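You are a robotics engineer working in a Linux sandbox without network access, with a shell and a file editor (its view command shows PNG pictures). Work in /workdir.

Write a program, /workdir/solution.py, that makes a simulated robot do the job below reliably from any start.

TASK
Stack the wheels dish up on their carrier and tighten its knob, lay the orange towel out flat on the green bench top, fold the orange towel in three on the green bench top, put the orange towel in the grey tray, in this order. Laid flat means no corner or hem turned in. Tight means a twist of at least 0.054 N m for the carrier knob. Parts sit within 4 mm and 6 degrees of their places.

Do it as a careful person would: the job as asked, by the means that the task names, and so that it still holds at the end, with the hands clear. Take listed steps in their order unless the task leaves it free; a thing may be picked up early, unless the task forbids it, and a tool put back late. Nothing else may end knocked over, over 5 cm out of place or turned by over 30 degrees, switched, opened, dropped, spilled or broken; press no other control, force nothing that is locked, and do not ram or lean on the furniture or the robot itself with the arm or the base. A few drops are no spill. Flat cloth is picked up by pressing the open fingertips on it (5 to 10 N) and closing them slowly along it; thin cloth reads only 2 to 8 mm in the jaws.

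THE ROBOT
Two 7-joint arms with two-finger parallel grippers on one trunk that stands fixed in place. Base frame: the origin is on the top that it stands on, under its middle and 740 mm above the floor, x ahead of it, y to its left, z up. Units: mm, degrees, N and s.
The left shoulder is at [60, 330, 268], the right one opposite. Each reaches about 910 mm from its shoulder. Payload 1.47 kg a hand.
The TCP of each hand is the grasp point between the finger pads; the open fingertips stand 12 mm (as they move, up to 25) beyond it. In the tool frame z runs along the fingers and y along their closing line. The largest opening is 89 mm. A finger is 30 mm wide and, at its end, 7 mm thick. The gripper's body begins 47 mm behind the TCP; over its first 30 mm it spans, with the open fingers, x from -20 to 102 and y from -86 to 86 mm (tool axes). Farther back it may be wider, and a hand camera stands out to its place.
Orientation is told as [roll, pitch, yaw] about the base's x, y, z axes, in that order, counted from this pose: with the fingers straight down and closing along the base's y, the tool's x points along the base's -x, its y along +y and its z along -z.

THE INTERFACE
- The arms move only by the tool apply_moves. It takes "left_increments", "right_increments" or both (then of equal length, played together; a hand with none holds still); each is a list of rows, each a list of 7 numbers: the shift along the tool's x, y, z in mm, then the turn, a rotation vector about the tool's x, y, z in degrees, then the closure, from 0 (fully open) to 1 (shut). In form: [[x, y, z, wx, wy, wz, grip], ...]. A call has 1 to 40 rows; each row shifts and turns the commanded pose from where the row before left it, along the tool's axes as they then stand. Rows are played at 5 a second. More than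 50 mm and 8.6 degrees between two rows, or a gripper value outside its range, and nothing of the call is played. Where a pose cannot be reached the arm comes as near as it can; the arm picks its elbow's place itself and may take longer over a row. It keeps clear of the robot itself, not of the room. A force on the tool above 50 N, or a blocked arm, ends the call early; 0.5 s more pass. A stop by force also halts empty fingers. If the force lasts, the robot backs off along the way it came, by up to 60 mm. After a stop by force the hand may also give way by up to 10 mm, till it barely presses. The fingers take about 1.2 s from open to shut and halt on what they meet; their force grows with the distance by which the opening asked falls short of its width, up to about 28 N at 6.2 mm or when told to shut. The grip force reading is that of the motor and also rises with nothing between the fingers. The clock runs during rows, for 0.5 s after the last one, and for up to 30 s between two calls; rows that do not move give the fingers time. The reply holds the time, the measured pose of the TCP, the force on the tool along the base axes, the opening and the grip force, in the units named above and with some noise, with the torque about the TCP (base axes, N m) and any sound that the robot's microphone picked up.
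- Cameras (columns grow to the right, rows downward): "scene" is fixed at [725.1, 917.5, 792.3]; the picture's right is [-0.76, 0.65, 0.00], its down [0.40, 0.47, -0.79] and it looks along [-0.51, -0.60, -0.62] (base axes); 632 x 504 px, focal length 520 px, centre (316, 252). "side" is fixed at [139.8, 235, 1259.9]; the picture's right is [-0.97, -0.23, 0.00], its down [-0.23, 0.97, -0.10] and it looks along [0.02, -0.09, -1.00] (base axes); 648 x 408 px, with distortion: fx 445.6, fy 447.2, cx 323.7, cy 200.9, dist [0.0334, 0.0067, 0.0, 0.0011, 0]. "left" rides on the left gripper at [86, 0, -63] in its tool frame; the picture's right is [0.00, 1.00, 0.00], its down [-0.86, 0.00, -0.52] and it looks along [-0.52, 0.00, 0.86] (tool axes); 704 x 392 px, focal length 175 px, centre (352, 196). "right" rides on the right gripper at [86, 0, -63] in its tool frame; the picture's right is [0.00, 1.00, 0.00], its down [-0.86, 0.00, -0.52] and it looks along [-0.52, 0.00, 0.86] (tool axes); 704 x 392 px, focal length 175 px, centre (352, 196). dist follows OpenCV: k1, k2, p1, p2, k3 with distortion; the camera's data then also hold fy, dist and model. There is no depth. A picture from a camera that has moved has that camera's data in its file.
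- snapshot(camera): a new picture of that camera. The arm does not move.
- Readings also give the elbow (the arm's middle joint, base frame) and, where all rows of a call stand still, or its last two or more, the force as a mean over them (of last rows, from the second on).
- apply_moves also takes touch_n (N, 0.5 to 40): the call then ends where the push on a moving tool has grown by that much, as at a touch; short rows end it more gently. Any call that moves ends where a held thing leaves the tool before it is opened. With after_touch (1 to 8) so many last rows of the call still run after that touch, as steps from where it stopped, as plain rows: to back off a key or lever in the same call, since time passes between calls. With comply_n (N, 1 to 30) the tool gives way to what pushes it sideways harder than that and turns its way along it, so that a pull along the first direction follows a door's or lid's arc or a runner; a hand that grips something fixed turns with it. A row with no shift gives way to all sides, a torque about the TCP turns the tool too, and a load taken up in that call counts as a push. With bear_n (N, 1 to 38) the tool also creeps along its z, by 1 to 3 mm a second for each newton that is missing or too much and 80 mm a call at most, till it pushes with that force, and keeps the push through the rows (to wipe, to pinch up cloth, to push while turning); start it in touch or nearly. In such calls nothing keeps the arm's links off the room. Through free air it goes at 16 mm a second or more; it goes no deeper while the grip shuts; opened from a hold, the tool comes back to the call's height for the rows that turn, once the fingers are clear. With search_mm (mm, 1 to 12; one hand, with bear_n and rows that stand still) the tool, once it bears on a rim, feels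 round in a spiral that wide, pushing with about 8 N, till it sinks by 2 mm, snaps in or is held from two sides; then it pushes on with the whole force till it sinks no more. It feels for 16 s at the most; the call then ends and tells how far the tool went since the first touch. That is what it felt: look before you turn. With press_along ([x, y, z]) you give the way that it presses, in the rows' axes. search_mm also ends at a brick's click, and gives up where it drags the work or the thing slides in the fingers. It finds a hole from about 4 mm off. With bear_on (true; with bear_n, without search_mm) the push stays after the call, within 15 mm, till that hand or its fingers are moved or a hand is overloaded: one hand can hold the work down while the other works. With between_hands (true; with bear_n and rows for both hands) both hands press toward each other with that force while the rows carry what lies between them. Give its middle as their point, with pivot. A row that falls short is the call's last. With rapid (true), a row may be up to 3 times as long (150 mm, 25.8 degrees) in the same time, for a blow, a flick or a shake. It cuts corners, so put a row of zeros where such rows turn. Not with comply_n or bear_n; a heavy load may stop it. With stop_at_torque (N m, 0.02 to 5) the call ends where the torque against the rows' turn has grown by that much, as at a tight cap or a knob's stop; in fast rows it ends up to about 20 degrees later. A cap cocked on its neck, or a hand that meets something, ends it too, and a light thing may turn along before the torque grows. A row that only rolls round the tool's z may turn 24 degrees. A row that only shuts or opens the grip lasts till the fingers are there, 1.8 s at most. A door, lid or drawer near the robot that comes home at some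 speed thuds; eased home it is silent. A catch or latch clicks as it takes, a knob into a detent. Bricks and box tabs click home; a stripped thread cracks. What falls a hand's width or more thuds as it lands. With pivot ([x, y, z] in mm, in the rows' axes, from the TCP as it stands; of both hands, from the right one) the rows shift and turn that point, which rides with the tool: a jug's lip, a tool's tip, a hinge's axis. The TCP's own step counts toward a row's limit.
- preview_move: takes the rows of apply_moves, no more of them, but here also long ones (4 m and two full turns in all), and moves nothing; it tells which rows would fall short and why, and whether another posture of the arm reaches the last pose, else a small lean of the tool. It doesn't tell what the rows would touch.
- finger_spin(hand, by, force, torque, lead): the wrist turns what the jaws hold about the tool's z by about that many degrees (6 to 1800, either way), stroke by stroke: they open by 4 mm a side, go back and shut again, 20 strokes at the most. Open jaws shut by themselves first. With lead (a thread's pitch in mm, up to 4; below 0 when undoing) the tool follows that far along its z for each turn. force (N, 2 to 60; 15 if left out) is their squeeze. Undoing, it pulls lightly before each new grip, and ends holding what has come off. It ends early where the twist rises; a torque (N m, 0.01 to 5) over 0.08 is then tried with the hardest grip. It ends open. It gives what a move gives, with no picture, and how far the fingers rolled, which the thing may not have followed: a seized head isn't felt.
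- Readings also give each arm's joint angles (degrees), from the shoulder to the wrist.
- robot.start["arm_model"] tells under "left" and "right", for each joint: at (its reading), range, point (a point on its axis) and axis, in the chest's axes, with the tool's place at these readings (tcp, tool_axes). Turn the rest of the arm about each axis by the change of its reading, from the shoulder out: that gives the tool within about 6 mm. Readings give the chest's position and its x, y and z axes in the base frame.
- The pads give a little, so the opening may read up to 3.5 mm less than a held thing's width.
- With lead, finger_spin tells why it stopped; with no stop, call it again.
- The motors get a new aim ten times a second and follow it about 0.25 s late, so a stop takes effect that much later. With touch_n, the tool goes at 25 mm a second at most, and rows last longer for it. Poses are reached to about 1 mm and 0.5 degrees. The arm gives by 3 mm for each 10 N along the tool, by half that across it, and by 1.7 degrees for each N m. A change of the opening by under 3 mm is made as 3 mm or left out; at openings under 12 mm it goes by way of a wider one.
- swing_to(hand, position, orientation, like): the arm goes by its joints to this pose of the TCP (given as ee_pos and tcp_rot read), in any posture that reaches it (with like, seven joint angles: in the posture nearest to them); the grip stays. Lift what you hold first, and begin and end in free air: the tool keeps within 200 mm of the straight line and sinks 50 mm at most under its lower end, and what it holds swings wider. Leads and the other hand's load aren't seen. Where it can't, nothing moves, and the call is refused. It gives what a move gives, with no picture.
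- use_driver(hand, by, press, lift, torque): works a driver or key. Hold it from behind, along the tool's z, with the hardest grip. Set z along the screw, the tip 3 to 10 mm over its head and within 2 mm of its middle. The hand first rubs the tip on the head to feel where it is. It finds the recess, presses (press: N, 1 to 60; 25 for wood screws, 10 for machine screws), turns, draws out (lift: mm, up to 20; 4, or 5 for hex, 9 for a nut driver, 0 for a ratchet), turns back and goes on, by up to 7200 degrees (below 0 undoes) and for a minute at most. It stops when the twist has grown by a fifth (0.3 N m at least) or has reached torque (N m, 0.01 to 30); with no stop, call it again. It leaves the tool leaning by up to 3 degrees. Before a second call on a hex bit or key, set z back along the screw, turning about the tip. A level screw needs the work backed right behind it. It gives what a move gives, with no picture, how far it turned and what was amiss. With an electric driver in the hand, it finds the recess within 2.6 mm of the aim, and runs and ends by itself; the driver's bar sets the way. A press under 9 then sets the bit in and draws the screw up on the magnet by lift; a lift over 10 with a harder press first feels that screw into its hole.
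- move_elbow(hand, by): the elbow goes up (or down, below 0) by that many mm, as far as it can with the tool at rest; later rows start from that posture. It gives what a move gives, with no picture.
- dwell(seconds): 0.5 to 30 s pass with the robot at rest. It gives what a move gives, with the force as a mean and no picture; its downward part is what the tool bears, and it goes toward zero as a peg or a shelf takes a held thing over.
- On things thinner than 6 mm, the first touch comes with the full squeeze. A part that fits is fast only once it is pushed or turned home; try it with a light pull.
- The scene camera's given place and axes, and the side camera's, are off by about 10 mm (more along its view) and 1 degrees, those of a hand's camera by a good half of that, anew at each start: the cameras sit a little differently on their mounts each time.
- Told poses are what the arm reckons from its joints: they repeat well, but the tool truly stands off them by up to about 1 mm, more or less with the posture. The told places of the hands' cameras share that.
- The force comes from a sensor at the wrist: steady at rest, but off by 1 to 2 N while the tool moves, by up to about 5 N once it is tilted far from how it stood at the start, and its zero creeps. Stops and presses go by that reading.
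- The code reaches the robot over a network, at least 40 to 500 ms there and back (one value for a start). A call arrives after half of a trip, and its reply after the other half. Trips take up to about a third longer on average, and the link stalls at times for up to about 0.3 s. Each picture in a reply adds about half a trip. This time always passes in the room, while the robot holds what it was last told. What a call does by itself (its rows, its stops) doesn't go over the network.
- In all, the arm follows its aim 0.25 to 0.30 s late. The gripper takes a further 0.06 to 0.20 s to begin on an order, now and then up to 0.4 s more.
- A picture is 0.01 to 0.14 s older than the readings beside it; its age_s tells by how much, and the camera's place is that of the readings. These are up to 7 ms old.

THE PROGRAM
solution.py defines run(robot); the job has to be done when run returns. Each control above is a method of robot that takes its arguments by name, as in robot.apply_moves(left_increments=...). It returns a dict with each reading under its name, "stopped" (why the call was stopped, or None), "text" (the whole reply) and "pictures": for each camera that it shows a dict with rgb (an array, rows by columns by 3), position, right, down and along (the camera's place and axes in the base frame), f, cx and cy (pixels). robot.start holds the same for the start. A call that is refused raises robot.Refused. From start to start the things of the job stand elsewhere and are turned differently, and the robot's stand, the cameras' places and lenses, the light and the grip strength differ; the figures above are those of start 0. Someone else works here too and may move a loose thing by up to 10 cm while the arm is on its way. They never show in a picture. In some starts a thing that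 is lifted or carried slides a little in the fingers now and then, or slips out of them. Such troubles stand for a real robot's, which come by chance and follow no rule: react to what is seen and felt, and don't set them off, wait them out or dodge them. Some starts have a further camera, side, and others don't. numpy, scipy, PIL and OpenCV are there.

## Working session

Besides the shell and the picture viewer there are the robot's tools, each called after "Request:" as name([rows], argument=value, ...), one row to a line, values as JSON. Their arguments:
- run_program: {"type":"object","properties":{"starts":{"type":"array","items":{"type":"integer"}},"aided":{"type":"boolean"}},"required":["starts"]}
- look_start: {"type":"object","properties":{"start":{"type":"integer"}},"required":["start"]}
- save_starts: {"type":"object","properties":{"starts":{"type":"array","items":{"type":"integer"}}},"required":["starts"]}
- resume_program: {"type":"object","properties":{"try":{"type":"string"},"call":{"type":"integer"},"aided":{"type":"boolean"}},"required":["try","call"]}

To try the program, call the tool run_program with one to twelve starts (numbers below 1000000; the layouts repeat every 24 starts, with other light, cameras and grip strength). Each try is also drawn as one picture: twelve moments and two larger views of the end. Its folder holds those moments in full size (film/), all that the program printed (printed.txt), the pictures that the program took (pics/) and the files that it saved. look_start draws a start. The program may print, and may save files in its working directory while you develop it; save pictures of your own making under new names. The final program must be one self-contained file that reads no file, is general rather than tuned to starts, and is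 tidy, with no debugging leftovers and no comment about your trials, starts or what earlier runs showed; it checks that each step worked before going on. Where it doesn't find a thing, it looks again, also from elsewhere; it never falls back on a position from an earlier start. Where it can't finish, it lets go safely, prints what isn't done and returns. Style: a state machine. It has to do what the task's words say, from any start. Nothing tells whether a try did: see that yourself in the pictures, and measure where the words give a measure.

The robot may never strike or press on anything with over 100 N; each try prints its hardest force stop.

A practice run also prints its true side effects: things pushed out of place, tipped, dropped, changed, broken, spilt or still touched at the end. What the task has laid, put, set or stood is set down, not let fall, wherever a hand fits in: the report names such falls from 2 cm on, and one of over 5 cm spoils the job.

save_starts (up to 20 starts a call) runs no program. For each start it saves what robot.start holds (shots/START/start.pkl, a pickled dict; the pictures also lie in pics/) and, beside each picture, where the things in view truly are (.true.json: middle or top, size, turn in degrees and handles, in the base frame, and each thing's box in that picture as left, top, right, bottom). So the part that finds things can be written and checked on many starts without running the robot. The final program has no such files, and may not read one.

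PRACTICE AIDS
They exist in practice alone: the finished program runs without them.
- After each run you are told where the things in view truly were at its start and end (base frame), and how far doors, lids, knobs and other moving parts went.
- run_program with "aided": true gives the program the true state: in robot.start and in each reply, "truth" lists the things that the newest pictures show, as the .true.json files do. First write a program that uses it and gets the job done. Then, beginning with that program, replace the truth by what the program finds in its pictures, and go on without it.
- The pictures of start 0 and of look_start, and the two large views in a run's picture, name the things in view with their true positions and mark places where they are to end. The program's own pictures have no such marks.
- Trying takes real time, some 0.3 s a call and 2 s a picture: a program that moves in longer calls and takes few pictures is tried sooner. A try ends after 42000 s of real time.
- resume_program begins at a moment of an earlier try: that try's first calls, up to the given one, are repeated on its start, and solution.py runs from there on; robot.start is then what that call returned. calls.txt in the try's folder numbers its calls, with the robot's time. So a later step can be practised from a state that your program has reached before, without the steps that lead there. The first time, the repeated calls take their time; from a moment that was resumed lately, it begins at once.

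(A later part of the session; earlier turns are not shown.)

```bash
cd /workdir && wc -l src/* && cat src/a_core.py
```

```text
   473 src/a_core.py
   403 src/b_vision.py
   206 src/c_cell.py
   298 src/d_wheels.py
   234 src/e_cloth.py
   264 src/f_towel.py
    75 src/z_run.py
  1953 total
"""Stack the wheels on their carrier and tighten its knob, then lay the towel out flat, fold it
in three and put it in the tray.

Units are mm, degrees and N, in the base frame. A pose is [x, y, z, heading, lean_x, lean_y]: the
TCP, the compass direction of the hand's camera side, and how far the wrist leans along x and y.
"""
import math
from collections import Counter, namedtuple
from enum import Enum, auto
from itertools import product

import cv2
import numpy as np
from scipy.optimize import least_squares
from scipy.spatial.transform import Rotation

# The robot.
HANDS = ("left", "right")
OTHER = {"left": "right", "right": "left"}
SIDE = {"left": 1.0, "right": -1.0}
SHOULDER = {"left": np.array([60.0, 330.0, 268.0]), "right": np.array([60.0, -330.0, 268.0])}
UPPER_ARM, FOREARM, WRIST_OFFSET, HAND_LENGTH = 297.7, 351.2, 76.0, 247.0
SHOULDER_HOUSING = 88.0  # how far its middle stands out to the inner side of the arm
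WRIST_SPAN = (142.0, 638.0)  # least and greatest distance from the shoulder to the wrist
ROLL_LIMIT = 165.0
ELBOW_SWING_LIMIT = 120.0  # sideways from its highest place
ELBOW_BACK_LIMIT = -100.0  # there is a wall behind the robot
OPEN = 88.9
CAMERA = (92.0, 0.0, -72.0)  # middle of a hand camera's housing, in the tool frame

# The things.
WHEEL_COUNT, WHEEL_RADIUS, WHEEL_HEIGHT = 4, 28.0, 26.0
HUB_RADIUS, HUB_HEIGHT = 22.5, 25.5
KNOB_RADIUS, KNOB_HEIGHT, KNOB_NECK, THREAD_PITCH = 14.5, 18.0, 5.0, 1.25
FOOT_RADIUS, FOOT_HEIGHT, ROD_TOP = 45.0, 14.0, 127.0
STACK_TOP = FOOT_HEIGHT + WHEEL_COUNT * WHEEL_HEIGHT
TOWEL_LENGTH, TOWEL_WIDTH = 356.0, 254.0
TRAY_LENGTH, TRAY_WIDTH, TRAY_HEIGHT, TRAY_FLOOR = 330.0, 200.0, 25.0, 4.0


class Setback(Exception):
    """A step went wrong in a way that is worth another attempt."""


class NoWay(Setback):
    """No clear way was found for an arm, and nothing has moved."""


# ---------------------------------------------------------------------------------- geometry

def wrap(angle, period=360.0):
    return (angle + period / 2) % period - period / 2


def length(vector):
    return np.linalg.norm(vector, axis=-1)


def unit(vector):
    return vector / np.maximum(length(vector), 1e-9)[..., None]


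def compass(angle):
    return np.stack([np.cos(np.radians(angle)), np.sin(np.radians(angle))], axis=-1)


def bearing(vector):
    return np.degrees(np.arctan2(vector[..., 1], vector[..., 0]))


def turned(points, angle):
    return np.asarray(points) @ np.array([compass(angle), compass(angle + 90)])


def azimuth(hand, point):
    return bearing(point[..., :2] - SHOULDER[hand][:2])


def at_height(point, z):
    return np.array([point[0], point[1], z], float)


def shifted(pose, shift):
    """The pose moved by an (x, y) or (x, y, z) shift."""
    moved = np.array(pose, float)
    moved[..., :len(shift)] += shift
    return moved


def raised(pose, by):
    return shifted(pose, (0.0, 0.0, by))


def axes_of(pose):
    """The tool's axes, as columns, for one pose or an array of them."""
    flat = np.reshape(pose, (-1, 6))
    cos, sin = compass(flat[:, 3]).T
    zero = np.zeros(len(flat))
    upright = np.stack([cos, sin, zero, sin, -cos, zero, zero, zero, zero - 1], -1).reshape(-1, 3, 3)
    lean = Rotation.from_rotvec(np.stack([-flat[:, 5], flat[:, 4], zero], -1), degrees=True)
    return (lean.as_matrix() @ upright).reshape(np.shape(pose)[:-1] + (3, 3))


def pose_of(position, axes):
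    up = -axes[:, 2]
    lean = unit(up[:2]) * math.degrees(math.atan2(length(up[:2]), up[2]))
    side = Rotation.from_rotvec([lean[1], -lean[0], 0.0], degrees=True).apply(axes[:, 0])
    return np.array([*position, bearing(side), *lean])


def pose_holding(point, offset, heading, lean=(0.0, 0.0)):
    """The pose(s) at which the tool-frame point `offset` lies at `point`."""
    shape = np.broadcast_shapes(np.shape(point)[:-1], np.shape(heading), np.shape(lean)[:-1])
    pose = np.zeros(shape + (6,))
    pose[..., 3], pose[..., 4:] = heading, lean
    pose[..., :3] = point - point_on(pose, offset)
    return pose


def point_on(pose, offset):
    """Where the tool-frame point `offset` lies at this pose."""
    return pose[..., :3] + (axes_of(pose) @ np.asarray(offset, float)[..., None])[..., 0]


def offset_of(pose, point):
    return axes_of(pose).T @ (point - pose[:3])


def tip_length(opening):
    """How far the fingertips stand beyond the TCP; they swing out on 55 mm links."""
    return math.sqrt(55.0 ** 2 - (opening / 2 - 9.0) ** 2) - 30.0


def resampled(path, count):
    """`count` evenly numbered points along a sequence of poses or points."""
    path = np.asarray(path, float)
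    where = np.linspace(0, len(path) - 1, count)
    return np.stack([np.interp(where, np.arange(len(path)), column) for column in path.T], -1)


# --------------------------------------------------------------------------- room for the arms

class Block(namedtuple("Block", "centre radius top half angle", defaults=((0.0, 0.0), 0.0))):
    """An upright obstacle: a rectangle with the given half sides, grown by a radius."""

    def gap(self, points):
        """Distance in plan from the points to the outline, negative inside."""
        along = compass(self.angle)
        x, y = points[..., 0] - self.centre[0], points[..., 1] - self.centre[1]
        u = np.abs(x * along[0] + y * along[1]) - self.half[0]
        v = np.abs(y * along[0] - x * along[1]) - self.half[1]
        return corner_distance(u, v) - self.radius

    def distance(self, points):
        return corner_distance(self.gap(points), points[..., 2] - self.top)


def corner_distance(u, v):
    return np.hypot(np.maximum(u, 0), np.maximum(v, 0)) + np.minimum(np.maximum(u, v), 0)


TRUNK = [Block((0.0, 0.0), 26.0, 1500.0), Block((0.0, 0.0), 48.0, 100.0),
         Block((-12.0, 0.0), 4.0, 130.0, (78.0, 26.0))]
PEDESTALS = [Block(SHOULDER[hand][:2], radius, top) for hand in HANDS
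             for radius, top in ((50.0, 320.0), (64.0, 12.0))]


def hand_balls(opening, load):
    """Balls [x, y, z, radius] in the tool frame that cover the hand, its camera and a round load."""
    y, z = opening / 2, tip_length(opening)
    balls = [(*CAMERA, 28), (58, 0, -103, 18), (-48, 0, -105, 30),
             (0, 0, -145, 48), (0, 0, -200, 48), (0, 0, -250, 50)] + ([(0, 0, 19, load)] if load else [])
    for s in (-1, 1):
        balls += [(8, s * (y + 4), z - 7, 7), (-8, s * (y + 4), z - 7, 7), (0, s * (y + 7), z - 30, 15),
                  (0, s * (y + 20), z - 58, 22), (0, s * 25, -85, 38)]
    return np.array(balls, float)


def posture(hand, pose, axes):
    """Wrist and elbow of the elbow-up posture, and the mm of reach that it has to spare."""
    shoulder, tool_z = SHOULDER[hand], axes[..., 2]
    heel = pose[..., :3] - HAND_LENGTH * tool_z
    outward = unit((heel - shoulder) * [1, 1, 0])
    wrist = heel - WRIST_OFFSET * unit(outward - (outward * tool_z).sum(-1, keepdims=True) * tool_z)
    span, ahead = length(wrist - shoulder), ((wrist - shoulder) * outward).sum(-1)
    bend = np.arccos(np.clip((UPPER_ARM ** 2 + span ** 2 - FOREARM ** 2) / (2 * UPPER_ARM * span), -1, 1))
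    rise = (np.arctan2(wrist[..., 2] - shoulder[2], ahead) + bend)[..., None]
    elbow = shoulder + UPPER_ARM * (np.cos(rise) * outward + np.sin(rise) * [0, 0, 1])
    spare = np.minimum.reduce([span - WRIST_SPAN[0], WRIST_SPAN[1] - span, ahead - 110.0, wall_gap(elbow, outward) - 5.0])
    return wrist, elbow, spare


def wall_gap(elbow, outward):
    """Room between the wall and the elbow, whose housing stands out to the side of the arm."""
    return elbow[..., 0] - 30.0 * np.abs(outward[..., 1]) - ELBOW_BACK_LIMIT


class Body:
    """One arm as a set of balls, at a pose or an array of poses."""

    def __init__(self, hand, pose, opening, load=0.0, first_joint=None):
        self.hand, self.pose = hand, pose
        axes, balls = axes_of(pose), hand_balls(opening, load)
        wrist, elbow, self.spare = posture(hand, pose, axes)
        outer_side = SIDE[hand] * unit(np.cross([0, 0, 1], wrist - SHOULDER[hand]))
        housing = -outer_side if first_joint is None else np.append(compass(-SIDE[hand] * (first_joint + 90.0)), 0.0)
        links = [wrist + 60.0 * outer_side, SHOULDER[hand] + SHOULDER_HOUSING * housing]
        links += [wrist + t * (elbow - wrist) for t in (0.0, 0.25, 0.5, 0.75, 1.0)]
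        links += [elbow + t * (SHOULDER[hand] - elbow) for t in (0.3, 0.6, 1.0)]
        self.in_hand = len(balls)
        self.centres = np.concatenate([pose[..., None, :3] + balls[:, :3] @ np.swapaxes(axes, -1, -2),
                                       np.stack(links, -2)], -2)
        self.radii = np.concatenate([balls[:, 3], [55, 62, 58, 58, 58, 62, 68, 62, 62, 75]])

    def roll(self):
        """How far the last joint may be turned; a sideways lean turns it, the more so with an inward one."""
        ahead, lean = azimuth(self.hand, self.centres[..., 5, :]), self.pose[..., 4:]
        outward, sideways = (lean * compass(ahead)).sum(-1), (lean * compass(ahead + 90.0)).sum(-1)
        upright = self.pose[..., 3] - ahead
        return np.maximum(np.abs(upright), np.abs(upright - sideways * np.clip(1.0 - 0.05 * outward, 0.7, 2.5)))

    def room(self, blocks):
        """The least margin at each pose: of reach, of wrist roll and to the obstacles."""
        count = self.in_hand
        hand, radii = self.centres[..., :count, :], self.radii[:count]
        margins = [self.spare, ROLL_LIMIT - self.roll(),
                   hand[..., 0, 2] - radii[0], (hand[..., 0] - radii).min(-1) - ELBOW_BACK_LIMIT + 50.0,
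                   (length(hand - SHOULDER[self.hand]) - radii).min(-1) - 90.0]
        other_arm = Block(SHOULDER[OTHER[self.hand]][:2], 76.0, 600.0)
        margins += [(block.distance(self.centres) - self.radii).min(-1) for block in TRUNK]
        margins += [(block.distance(hand) - radii).min(-1) for block in [other_arm, *PEDESTALS, *blocks]]
        return np.minimum.reduce(margins)

    def gap_to(self, other):
        apart = length(self.centres[..., :, None, :] - other.centres[..., None, :, :])
        return (apart - self.radii[:, None] - other.radii).min((-1, -2))


def arc(hand, start, goal, bulge, delay):
    """Poses from start to goal that go round the shoulder rather than past it. A `delay` over 1 puts off the roll."""
    def polar(pose):
        angle = azimuth(hand, pose)
        return [angle, length(pose[:2] - SHOULDER[hand][:2]), pose[2], pose[3] - angle,
                pose[4:] @ compass(angle), pose[4:] @ compass(angle + 90)]

    count = 2 + int(max(length(goal[:3] - start[:3]) / 55.0, length(goal[3:] - start[3:]) / 20.0, bulge / 20.0))
    angle, reach, z, roll, out, across = resampled([polar(start), polar(goal)], count).T
    part = np.linspace(0.0, 1.0, count)
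    reach = reach + bulge * np.sin(math.pi * part)
    roll = roll[0] + (roll[-1] - roll[0]) * part / (part + delay * (1.0 - part))
    lean = compass(angle) * out[:, None] + compass(angle + 90) * across[:, None]
    return np.column_stack([SHOULDER[hand][:2] + compass(angle) * reach[:, None], z, angle + roll, lean])


def within_reach(hand, point, nearest, farthest):
    """The point, moved along the line from the shoulder until it lies at a fitting distance."""
    away = point[:2] - SHOULDER[hand][:2]
    return SHOULDER[hand][:2] + unit(away) * np.clip(length(away), nearest, farthest)


def routes(hand, start, goal):
    """Ways from start to goal, the shortest first."""
    for level in (0.0, 125.0, 205.0, 280.0):
        if 0.0 < level <= min(start[2], goal[2]):
            continue
        for nearest in (300.0, 0.0)[level == 0.0:]:
            first, last = (np.array([*within_reach(hand, pose, nearest, math.inf), level, *pose[3:]])
                           if pose[2] < level else pose for pose in (start, goal))
            climb = resampled([start, first], 1 + math.ceil(length(first - start) / 55.0))
            sink = resampled([last, goal], 1 + math.ceil(length(last - goal) / 55.0))
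            for delay, bulge in product((1.0, 5.0, 0.2), (0.0, 80.0, 160.0, -80.0)):
                yield np.concatenate([climb[:-1], arc(hand, first, last, bulge, delay), sink[1:]])


# ------------------------------------------------------------------------------------ motion

class Linkage:
    """Foresees how an arm's joints follow the tool, each step with the least change of angles."""

    def __init__(self, hand, model, chest):
        self.hand, self.rest, self.axes = hand, np.array(model["at"]), unit(np.array(model["axis"]))
        self.points = np.array(model["point"]) + chest
        self.tcp, self.tool_axes = np.array(model["tcp"]) + chest, np.array(model["tool_axes"]).T

    def frames(self, angles):
        """A point on each joint's axis, these axes, the TCP and the tool's axes."""
        turn, shift, points, axes = np.eye(3), np.zeros(3), [], []
        joints = Rotation.from_rotvec(self.axes * (angles - self.rest)[:, None], degrees=True).as_matrix()
        for point, axis, joint in zip(self.points, self.axes, joints):
            points.append(turn @ point + shift)
            axes.append(turn @ axis)
            turn, shift = turn @ joint, shift + turn @ (point - joint @ point)
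        return np.array(points), np.array(axes), turn @ self.tcp + shift, turn @ self.tool_axes

    def clear_steps(self, angles, poses):
        """How many steps the arm can take along the poses before its elbow swings aside or nears the wall."""
        angles, joints = np.array(angles, float), []
        for pose, goal in zip(poses, axes_of(poses)):
            for part in (0.34, 0.5, 1.0):
                points, axes, tcp, tool_axes = self.frames(angles)
                lack = np.concatenate([pose[:3] - tcp, Rotation.from_matrix(goal @ tool_axes.T).as_rotvec()])
                rates = np.vstack([np.cross(axes, tcp - points).T, axes.T])
                angles += part * np.degrees(np.linalg.pinv(rates) @ lack).clip(-30.0, 30.0)
            joints.append(self.frames(angles)[0])
        elbows, wrists = np.array(joints)[:, 3], np.array(joints)[:, 5]
        outward = unit((wrists - SHOULDER[self.hand])[:, :2])
        gap, aside = wall_gap(elbows, outward), np.abs(((elbows - SHOULDER[self.hand])[:, :2] * turned(outward, 90.0)).sum(1))
        cramped = (gap < min(0.0, gap[0] - 5.0)) | (aside > max(ELBOW_SWING_LIMIT, aside[0] + 40.0))
        return cramped.argmax() - 1 if cramped.any() else len(poses) - 1


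class Arms:
    """Moves the two arms by poses in the base frame and keeps their latest readings."""

    def __init__(self, robot):
        self.robot, self.reading = robot, robot.start
        self.linkage = {hand: Linkage(hand, robot.start["arm_model"][hand], robot.start["chest position"])
                        for hand in HANDS}
        self.aim = {hand: self.pose(hand) for hand in HANDS}
        self.opening = {hand: self.width(hand) for hand in HANDS}
        self.was_hindered = False  # on the last way through free air; the next one is then felt out slowly

    def pose(self, hand):
        turn = Rotation.from_euler("xyz", self.reading[hand + "_tcp_rot"], degrees=True)
        pose = pose_of(self.reading[hand + "_ee_pos"], turn.as_matrix() * [-1, 1, -1])
        by_joint = azimuth(hand, pose) + SIDE[hand] * self.reading[hand + "_joint angles"][6]
        pose[3] = by_joint + wrap(pose[3] - by_joint)
        return pose

    def width(self, hand):
        return float(np.clip(self.reading[hand + "_gripper_width"], 0.0, OPEN))

    def force(self, hand):
        return np.array(self.reading.get(hand + "_mean force", self.reading[hand + "_contact_force"]))

    def holds(self, hand):
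        return self.opening[hand] == 0.0 and self.width(hand) > 1.15

    def body(self, hand):
        return Body(hand, self.aim[hand], self.width(hand), first_joint=self.reading[hand + "_joint angles"][0])

    def note(self, reply, hands=()):
        """Take in a reply. A hand that was stopped or fell short goes on from where it is."""
        self.reading = reply
        for hand in hands:
            pose = self.pose(hand)
            if reply["stopped"] or length(pose - self.aim[hand]) > 8.0:
                self.aim[hand] = pose
        return reply["stopped"]

    def take_over(self, reply, hand):
        """Go on from wherever a built-in skill has left the hand."""
        self.reading = reply
        self.aim[hand] = self.pose(hand)

    def rest(self, seconds):
        self.note(self.robot.dwell(seconds=seconds))

    def follow(self, paths, opening=None, step=40.0, turn=8.0, **options):
        """Lead each hand through its poses, in step with the other. Returns why it stopped, or None.

        `opening` and `step` (mm a row) are one value, or one for each pose.
        """
        count = len(next(iter(paths.values())))
        steps = np.broadcast_to(step, count)
        tracks = {hand: [np.append(self.aim[hand], self.opening[hand])] for hand in paths}
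        for index in range(count):
            goals = {hand: np.append(path[index], self.opening[hand] if opening is None
                                     else np.broadcast_to(opening, count)[index]) for hand, path in paths.items()}
            changes = [goals[hand] - tracks[hand][-1] for hand in paths]
            rows = max(max(length(c[:3]) / steps[index], length(c[3:6]) / turn) for c in changes)
            for hand, track in tracks.items():
                track.extend(resampled([track[-1], goals[hand]], max(1, math.ceil(rows - 1e-6)) + 1)[1:])
        return self.play({hand: np.array(track) for hand, track in tracks.items()}, options)

    def play(self, tracks, options):
        """Send the tracks in calls of up to 40 rows, raising an elbow where it would stray too far."""
        first, last, lifted = 0, len(next(iter(tracks.values()))) - 1, set()
        while first < last:
            clear = {hand: self.linkage[hand].clear_steps(self.reading[hand + "_joint angles"], track[first:first + 41, :6])
                     for hand, track in tracks.items()}
            cramped = min(clear, key=clear.get)
            end = min(first + max(clear[cramped], 4 * ((cramped, first) in lifted)), last)
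            if end > first:
                rows = {hand + "_increments": self.rows(track[first:end + 1]) for hand, track in tracks.items()}
                reply = self.robot.apply_moves(**rows, **options)
                for hand, track in tracks.items():
                    self.aim[hand], self.opening[hand] = track[end, :6].copy(), track[end, 6]
                if self.note(reply, tracks):
                    return reply["stopped"]
                if any(length(self.aim[hand][:3] - track[end, :3]) > 35.0 for hand, track in tracks.items()):
                    return "an arm fell short"
            if end < min(first + 40, last):
                lifted.add((cramped, end))
                self.note(self.robot.move_elbow(hand=cramped, by=250))
            first = end
        return None

    @staticmethod
    def rows(track):
        axes = axes_of(track[:, :6])
        into_tool = np.swapaxes(axes[:-1], 1, 2)
        shifts = (into_tool @ np.diff(track[:, :3], axis=0)[..., None])[..., 0]
        turns = Rotation.from_matrix(into_tool @ axes[1:]).as_rotvec(degrees=True)
        closures = np.clip(1.0 - track[1:, 6] / OPEN, 0.0, 1.0)
        return np.column_stack([shifts, turns, closures]).round(4).tolist()

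    def move(self, hand, *poses, **how):
        return self.follow({hand: poses}, **how)

    def grip(self, hand, opening):
        return self.move(hand, self.aim[hand], opening=opening)

    def settle(self, hand, pose):
        """Go to a nearby pose in free air and work off what the arm lacks of it."""
        self.move(hand, pose, step=15.0)
        lack = pose - self.pose(hand)
        if length(lack[:2]) > 1.5 or length(lack[4:]) > 1.0:
            self.move(hand, self.aim[hand] + 0.7 * lack)

    def route(self, hand, goal, blocks, opening, load, other, apart):
        """The first way with room to spare that stays `apart` from the other arm, else the roomiest: (margin, poses)."""
        best = (-math.inf, None)
        for path in routes(hand, self.aim[hand], goal):
            body = Body(hand, resampled(path, 3 * len(path) - 2), opening, load)
            room = body.room(blocks)
            margin = min(room.min() - min(room[0] - 2.0, room[-1] - 2.0, 12.0), body.gap_to(other).min() - apart)
            if margin > best[0]:
                best = (margin, path)
            if margin >= 0.0:
                break
        return best

    def stages(self, goals, blocks, opening, load):
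        """The paths to the goals: both hands at once where they keep apart, else one after the other."""
        wide = {hand: max(self.width(hand), opening or 0.0) for hand in HANDS}
        now = {hand: self.body(hand) for hand in HANDS}
        then = {hand: Body(hand, goals[hand], wide[hand]) if hand in goals else now[hand] for hand in HANDS}
        apart = min(now["left"].gap_to(now["right"]), then["left"].gap_to(then["right"]), 45.0) - 4.0

        def way(hand, bodies):
            return self.route(hand, goals[hand], blocks, wide[hand], load, bodies[OTHER[hand]], apart)

        late = {hand: way(hand, then) for hand in goals}
        count = max(len(path) for _, path in late.values())
        stages = [{hand: resampled(path, count) for hand, (_, path) in late.items()}]
        margin = min(margin for margin, _ in late.values())
        if len(goals) == 2:
            gaps = Body("left", stages[0]["left"], wide["left"]).gap_to(Body("right", stages[0]["right"], wide["right"]))
            if gaps.min() < apart or margin < 0.0:
                early = {hand: way(hand, now) for hand in HANDS}
                lead = max(HANDS, key=lambda hand: min(early[hand][0], late[OTHER[hand]][0]))
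                margin = min(early[lead][0], late[OTHER[lead]][0])
                stages = [{lead: early[lead][1]}, {OTHER[lead]: late[OTHER[lead]][1]}]
        if margin < -12.0:
            raise NoWay("there is no clear way for the arm")
        return stages

    def travel(self, goals, blocks, opening=None, load=0.0):
        """Bring one hand or both through free air to their goals."""
        pace = dict(rapid=True, step=45.0, turn=15.0) if load else dict(rapid=True, step=70.0, turn=23.0)
        pace = dict(step=12.0, turn=4.0, touch_n=12.0) if self.was_hindered else pace
        for stage in self.stages(goals, blocks, opening, load) if goals else []:
            self.was_hindered = True
            stopped = self.follow({hand: [*path[1:], path[-1]] for hand, path in stage.items()}, opening, **pace)
            if stopped:
                raise Setback(stopped)
            for hand in stage:
                if length(self.pose(hand) - goals[hand]) > 8.0:
                    self.move(hand, goals[hand], step=15.0, turn=4.0, touch_n=12.0)
                if length(self.pose(hand) - goals[hand]) > 8.0:
                    raise Setback(f"the {hand} arm fell short of its goal")
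            self.was_hindered = False
```

```bash
cd /workdir && cat src/f_towel.py | head -520
```

```text
# --------------------------------------------------------------------------------- the towel

HEM_INSET = 12.0  # of a pinch, from the edge of the cloth
FOLDED_LENGTHS = (TOWEL_LENGTH, TOWEL_LENGTH * 2 / 3, TOWEL_LENGTH / 3)
CREASE_AT = 115.0  # a third of the towel's length, less what the bends take up
BUNDLE_OPENING = 70.0
MOST_DRAGS = 3

# The two corners of a short hem, and how far the cloth falls short of the line between them.
Hem = namedtuple("Hem", "left right hollow")


def corner_hold(corner, line):
    """A hold just inside the corner, across whichever of its sides runs more nearly along the line."""
    turn = min((wrap(bearing(arm) - line, 180.0) for arm in corner.arms), key=abs)
    return Hold(corner.point + corner.inward * (17.0 if corner.merit > 0.6 else 23.0), line + turn)


def pair_merit(outline, one, two):
    """How much two corners look like the ends of one short hem."""
    line, apart = two.point - one.point, length(two.point - one.point)
    aimed = [max(arm @ unit(way * line) for arm in corner.arms) for corner, way in ((one, 1), (two, -1))]
    steps = (one.index - two.index) % len(outline.points)
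    run = Outline.STEP * min(steps, len(outline.points) - steps)
    whole = math.exp(-((apart - TOWEL_WIDTH) / 14.0) ** 2 - ((run - apart) / 25.0) ** 2)
    return (one.merit + two.merit + 0.4 * sum(aimed) + whole
            - max(run - 290.0, 0.0) / 70.0 - max(170.0 - run, 0.0) / 50.0 - max(apart - 275.0, 0.0) / 100.0)


def lift_stations(station, middle, hang):
    """Stations that draw a lying cloth up over its middle without dragging it."""
    return [np.array([*(station[:2] + part * (middle - station[:2])), z, station[3], 0.94 * station[4]])
            for part, z in ((0.0, station[2] + 35.0), (0.3, 0.55 * hang), (1.0, hang + 10.0))]


def fold_stations(station, way, travel):
    """Stations that draw a crease low over the cloth, `travel` along the way."""
    return [np.array([*(station[:2] + compass(way) * run), z, *station[3:]])
            for run, z in ((5.0, 25.0), (40.0, 55.0), (travel - 60.0, 55.0), (travel - 10.0, 25.0), (travel, 8.0))]


class TowelWork:
    """The states that lay the towel out, fold it and put it in the tray."""

    def __init__(self, cell):
        self.cell, self.arms = cell, cell.arms
        self.outline = self.shape = self.clasp = None
        self.lay_side = self.drag_way = 0.0
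        self.folds = self.lifts = self.drags = 0
        self.was_flat = self.is_stowed = False

    # Sensing.

    def see_towel(self):
        cell = self.cell
        if cell.towel is None:
            raise Setback("the towel is not in view")
        long_way = self.shape.angle if self.shape else 0.0
        for z in (245.0, 300.0):
            view = cell.look_down_on(oblong_corners(Oblong(cell.towel, long_way, FOLDED_LENGTHS[self.folds], TOWEL_WIDTH), -30.0), z)
            self.outline = Outline(view, cell.towel, cell.floor(cell.towel) + 2.0 + 4.0 * self.folds)
            moved = length(self.outline.box.centre - cell.towel)
            cell.towel, long_way = self.outline.box[:2]
            if self.outline.is_whole and moved < 90.0:
                break
        cell.notice_moves(view)
        print("DEV outline", np.round([*cell.towel, *self.outline.box[1:], self.outline.area / 910.0]), self.outline.is_whole)

    def see_hem(self, way):
        """The short hem on that side, from right above it, where a raised edge does not look longer."""
        box = self.outline.box
        strip = Oblong(box.centre + compass(way) * box.length / 2, way, 0.0, box.width)
        outline = Outline(self.cell.look_down_on(oblong_corners(strip, -30.0), 170.0, ahead=75.0), box.centre)
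        left, right = outline.tip(way + 45.0), outline.tip(way - 45.0)
        return Hem(left, right, outline.hollow(left, right))

    def is_spread(self):
        """Whether the towel lies on the free bench and is nearly all open."""
        box = self.outline.box
        return (self.outline.area > 0.9 * TOWEL_LENGTH * TOWEL_WIDTH and abs(box.width - TOWEL_WIDTH) < 16.0
                and self.cell.clearance(self.outline.points).min() > 0.0)

    def is_flat(self):
        """Whether all four sides have their full length. If not, the better hem is the one to drag."""
        ahead, behind = self.see_hem(self.drag_way), self.see_hem(self.drag_way + 180.0)
        hem_lacks = [max(TOWEL_WIDTH - 3.0 - length(hem.left - hem.right), hem.hollow) for hem in (ahead, behind)]
        side_lack = TOWEL_LENGTH - min(length(ahead.left - behind.right), length(ahead.right - behind.left))
        print("DEV flat", np.round([length(h.left - h.right) for h in (ahead, behind)]), np.round([ahead.hollow, behind.hollow]), np.round([length(ahead.left - behind.right), length(ahead.right - behind.left)]), round(self.drag_way))
        if hem_lacks[0] > max(hem_lacks[1], 6.0):
            self.drag_way += 180.0
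        return max(*hem_lacks, side_lack) < 8.0 + max(self.lifts - 3, 0)

    def is_folded(self, folds):
        """Whether the outline is that of the towel after so many folds; notes it with its angle along the folding."""
        box = self.outline.box
        if abs(wrap(box.angle - self.shape.angle, 180.0)) > 45.0:
            box = Oblong(box.centre, box.angle + 90.0, box.width, box.length)
        self.shape = box._replace(angle=self.shape.angle + wrap(box.angle - self.shape.angle, 180.0))
        lack = max(-self.outline.depth(corner) for corner in oblong_corners(box))
        print("DEV shape", folds, round(lack), round(self.outline.area / (box.length * box.width), 3))
        return (max(abs(box.length - FOLDED_LENGTHS[folds]), abs(box.width - TOWEL_WIDTH), lack) < 24.0
                and self.outline.area > 0.8 * box.length * box.width)

    def hangs_by_one_hand(self):
        return bool(self.clasp) and len(self.clasp.holds) == 2 and sum(map(self.arms.holds, HANDS)) == 1

    # Planning.

    def choose_corners(self):
        """A clasp of two corners that share a hem, else of the best single corner."""
        cell, corners = self.cell, self.outline.corners()
        pairs = sorted(((pair_merit(self.outline, one, two), one, two) for one in corners for two in corners
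                        if length(one.point - two.point) > 140.0 and abs(bearing(one.point - two.point) - 90.0) < 89.0),
                       key=lambda pair: -pair[0])
        options = [(merit, {"left": corner_hold(one, bearing(one.point - two.point)),
                            "right": corner_hold(two, bearing(one.point - two.point))})
                   for merit, one, two in pairs[:5] if self.lifts % 5 != 4 or self.is_spread()]
        options += [(0.5 * corner.merit, {hand: corner_hold(corner, bearing(corner.inward) + 90.0)})
                    for corner in corners for hand in HANDS]
        options += [(-0.5, {hand: Hold(cell.towel, 90.0)}) for hand in HANDS]
        clasps = [(merit, plan_clasp(cell, holds)) for merit, holds in options]
        print("DEV corners", [(round(merit, 1), round(clasp.score)) for merit, clasp in clasps[:5]])
        return max(clasps, key=lambda pair: pair[0] + 0.012 * pair[1].score + 0.03 * min(pair[1].score + 35.0, 0.0))[1]

    def inside_hem(self, point, inward, inset):
        """The point on the line through the given one that lies `inset` inside the outline."""
        line = point + np.outer(np.arange(-20.0, 45.0), compass(inward))
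        return next((place for place in line if self.outline.depth(place) >= 0.0), point) + inset * compass(inward)

    def hem_clasps(self, box, inward, inset, margins):
        """Two-handed clasps of the hem from which `inward` leads over the cloth, each margin in from its ends."""
        middle = box.centre - compass(inward) * box.length / 2
        for hem in (hem for hem in (wrap(inward + 90.0), wrap(inward - 90.0)) if abs(wrap(hem - 90.0)) < 110.0):
            for margin in margins:
                ends = {hand: middle + SIDE[hand] * compass(hem) * (box.width / 2 - margin) for hand in HANDS}
                clasp = plan_clasp(self.cell, {hand: Hold(self.inside_hem(ends[hand], inward, inset), hem) for hand in HANDS})
                clasp.score -= 0.3 * (margin - margins[0])
                yield clasp

    def free_run(self, box, way, most):
        """How far, up to `most`, the towel can move this way and stay clear of things."""
        hem, runs = resampled(oblong_corners(box._replace(angle=way))[:2], 20), np.arange(5.0, most + 1.0, 5.0)
        clear = self.cell.clearance(hem + runs[:, None, None] * compass(way)).min(1) > 14.0
        return runs[np.logical_and.accumulate(clear)].max(initial=0.0)

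    def lay_options(self, site):
        """(merit, way, stations) for laying the hanging towel on the site, best with room to drag it back."""
        hem, span = self.clasp.station[3:]
        ends = [hem + wrap(site.angle + 90.0 - hem)] if span else [
            hem + wrap(site.angle + 90.0 - hem, 180.0) + turn for turn in (-180.0, 0.0, 180.0)]
        for end in ends:
            for merit, way in ((0.0, end + self.lay_side), (-40.0, end - self.lay_side)):
                for beyond in {0.0, self.free_run(site, way, 45.0 - self.free_run(site, way + 180.0, 25.0))}:
                    lay = lay_stations(site.centre + beyond * compass(way), way, end, span, site.length)
                    stations = [*approach(self.cell, self.clasp.station, lay[0], site.length), *lay]
                    yield merit + 0.2 * beyond + self.clasp.plan(stations)[0], way, stations

    def stow_stations(self, clasp):
        """(merit, stations) for the best way to carry the folded towel level over the middle of the tray."""
        tray, (x, y, z, hem, _) = self.cell.tray, clasp.station
        ends = [hem + wrap(tray.angle - hem, 180.0) + turn for turn in (-180.0, 0.0, 180.0)]
        passing = length(resampled([(x, y), tray.centre], 20) - self.cell.carrier).min() < TOWEL_WIDTH / 2 + 50.0
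        level = 95.0 + (STACK_TOP + KNOB_HEIGHT if passing else TRAY_HEIGHT)
        ways = [np.array([(x, y, max(z, 50.0), hem, 0.0), (x, y, level, hem, 0.0), (*tray.centre, level, end, 0.0),
                          (*tray.centre, TRAY_FLOOR + 8.0, end, 0.0)]) for end in ends]
        return max(((clasp.plan(way)[0] - 0.02 * abs(way[-1, 3] - hem), way) for way in ways), key=lambda pair: pair[0])

    # States.

    def check_towel(self):
        self.see_towel()
        self.folds = next((folds for folds in range(self.folds, 0, -1) if self.is_folded(folds)), 0)
        if self.folds:
            return State.STOW_TOWEL if self.folds == 2 else State.FOLD_TOWEL
        self.shape, self.was_flat = self.outline.box, False
        self.drag_way += wrap(self.shape.angle - self.drag_way, 180.0)
        if not self.is_spread():
            return State.LIFT_TOWEL
        self.was_flat = self.is_flat()
        if self.was_flat and self.drags:
            return State.FOLD_TOWEL
        return State.SMOOTH_TOWEL if self.drags < MOST_DRAGS else State.LIFT_TOWEL

    def lift_towel(self):
        """Lift the towel by its corners and let it hang out."""
        clasp = self.clasp = self.choose_corners()
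        self.lifts += 1
        self.lay_side = math.copysign(90.0, wrap(bearing(clasp.station[:2] - self.cell.towel) - clasp.station[3]))
        if not clasp.take(self.outline):
            return State.CHECK_TOWEL
        clasp.carry(lift_stations(clasp.station, self.cell.towel, TOWEL_LENGTH))
        if len(clasp.holds) == 2:
            clasp.stretch()
        if not clasp.is_holding():
            raise Setback("the towel slipped out")
        return State.LAY_TOWEL

    def lay_towel(self):
        """Lay the hanging towel down on a free place, with the same side up as it was taken."""
        if not self.clasp.is_holding():
            self.clasp = self.clasp.remaining()
            self.cell.go(self.clasp.poses)
        by_long_side = self.clasp.station[4] > TOWEL_WIDTH
        site = choose_site(self.cell, *((TOWEL_WIDTH, TOWEL_LENGTH) if by_long_side else (TOWEL_LENGTH, TOWEL_WIDTH)))
        _, way, stations = max(self.lay_options(site), key=lambda option: option[0])
        print("DEV site", np.round([*site.centre, site.angle, self.clasp.station[4]]))
        print("DEV side", "same" if abs(way - stations[-1][3] - self.lay_side) < 1 else "flip", round(way))
        self.clasp.carry(stations)
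        self.clasp.let_go()
        self.cell.towel, self.shape, self.drag_way, self.drags = site.centre, site, way + 180.0, 0
        return State.CHECK_TOWEL

    def smooth_towel(self):
        """Draw the towel along the bench by one hem, under the fingertips, so that the rest pulls straight."""
        way, run = self.drag_way, self.free_run(self.shape, self.drag_way, 45.0)
        clasp = max(self.hem_clasps(self.shape, way + 180.0, 30.0, (30.0, 50.0)), key=lambda clasp: clasp.score)
        run = clasp.slide_range(way, run)
        print("DEV drag", round(way), run, round(clasp.score))
        if run < 15.0 or clasp.score < -70.0:
            return State.FOLD_TOWEL if self.was_flat else State.LIFT_TOWEL
        if clasp.press(self.outline, 16.0, 4.5):
            clasp.slide(run * compass(way))
        self.drags += 1
        return State.CHECK_TOWEL

    def fold_towel(self):
        """Pinch up a crease a third of the way along and carry it to the far hem, which pleats the towel in three."""
        shape, options = self.shape, []
        for way in (shape.angle, shape.angle + 180.0):
            for clasp in self.hem_clasps(shape, way, CREASE_AT, (25.0, 45.0, 60.0)):
                stations = fold_stations(clasp.station, way, shape.length - CREASE_AT - 12.0)
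                options.append((clasp.score + clasp.plan(stations)[0], clasp, stations, way))
        _, clasp, stations, way = max(options, key=lambda option: option[0])
        print("DEV fold", round(way), round(clasp.score), round(clasp.station[4]))
        if clasp.take(self.outline):
            self.folds, self.shape = 2, shape._replace(angle=way)
            clasp.carry(stations, step=16.0)
            clasp.let_go()
        return State.CHECK_TOWEL

    def stow_towel(self):
        """Pinch the folded towel across its middle, which stiffens it, and carry it level to the tray."""
        cell, hold = self.cell, Hold(self.shape.centre, self.shape.angle + 90.0)
        cell.look_at_tray()
        clasp = max((plan_clasp(cell, {hand: hold}, BUNDLE_OPENING) for hand in HANDS),
                    key=lambda clasp: clasp.score + self.stow_stations(clasp)[0])
        if not clasp.take(self.outline, BUNDLE_OPENING):
            return State.CHECK_TOWEL
        clasp.carry(self.stow_stations(clasp)[1][:-1], step=22.0)
        cell.notice_moves(cell.look(*clasp.holds))
        clasp.carry(self.stow_stations(clasp)[1][-2:], step=14.0)
        clasp.spread_out(BUNDLE_OPENING)
        cell.towel = cell.tray.centre
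        return State.CHECK_TRAY

    def check_tray(self):
        cell = self.cell
        self.outline = Outline(cell.look_at_tray(), cell.towel, TRAY_FLOOR + 10.0)
        self.shape = self.shape._replace(angle=cell.tray.angle + 90.0)
        self.is_stowed = self.is_folded(2) and tray_outline(cell.tray).gap(self.outline.points).max() < -4.0
        print("DEV outline", np.round([*self.outline.box.centre, *self.outline.box[1:], self.outline.area / 910.0]), self.is_stowed)
        return State.DONE if self.is_stowed else State.CHECK_TOWEL
```

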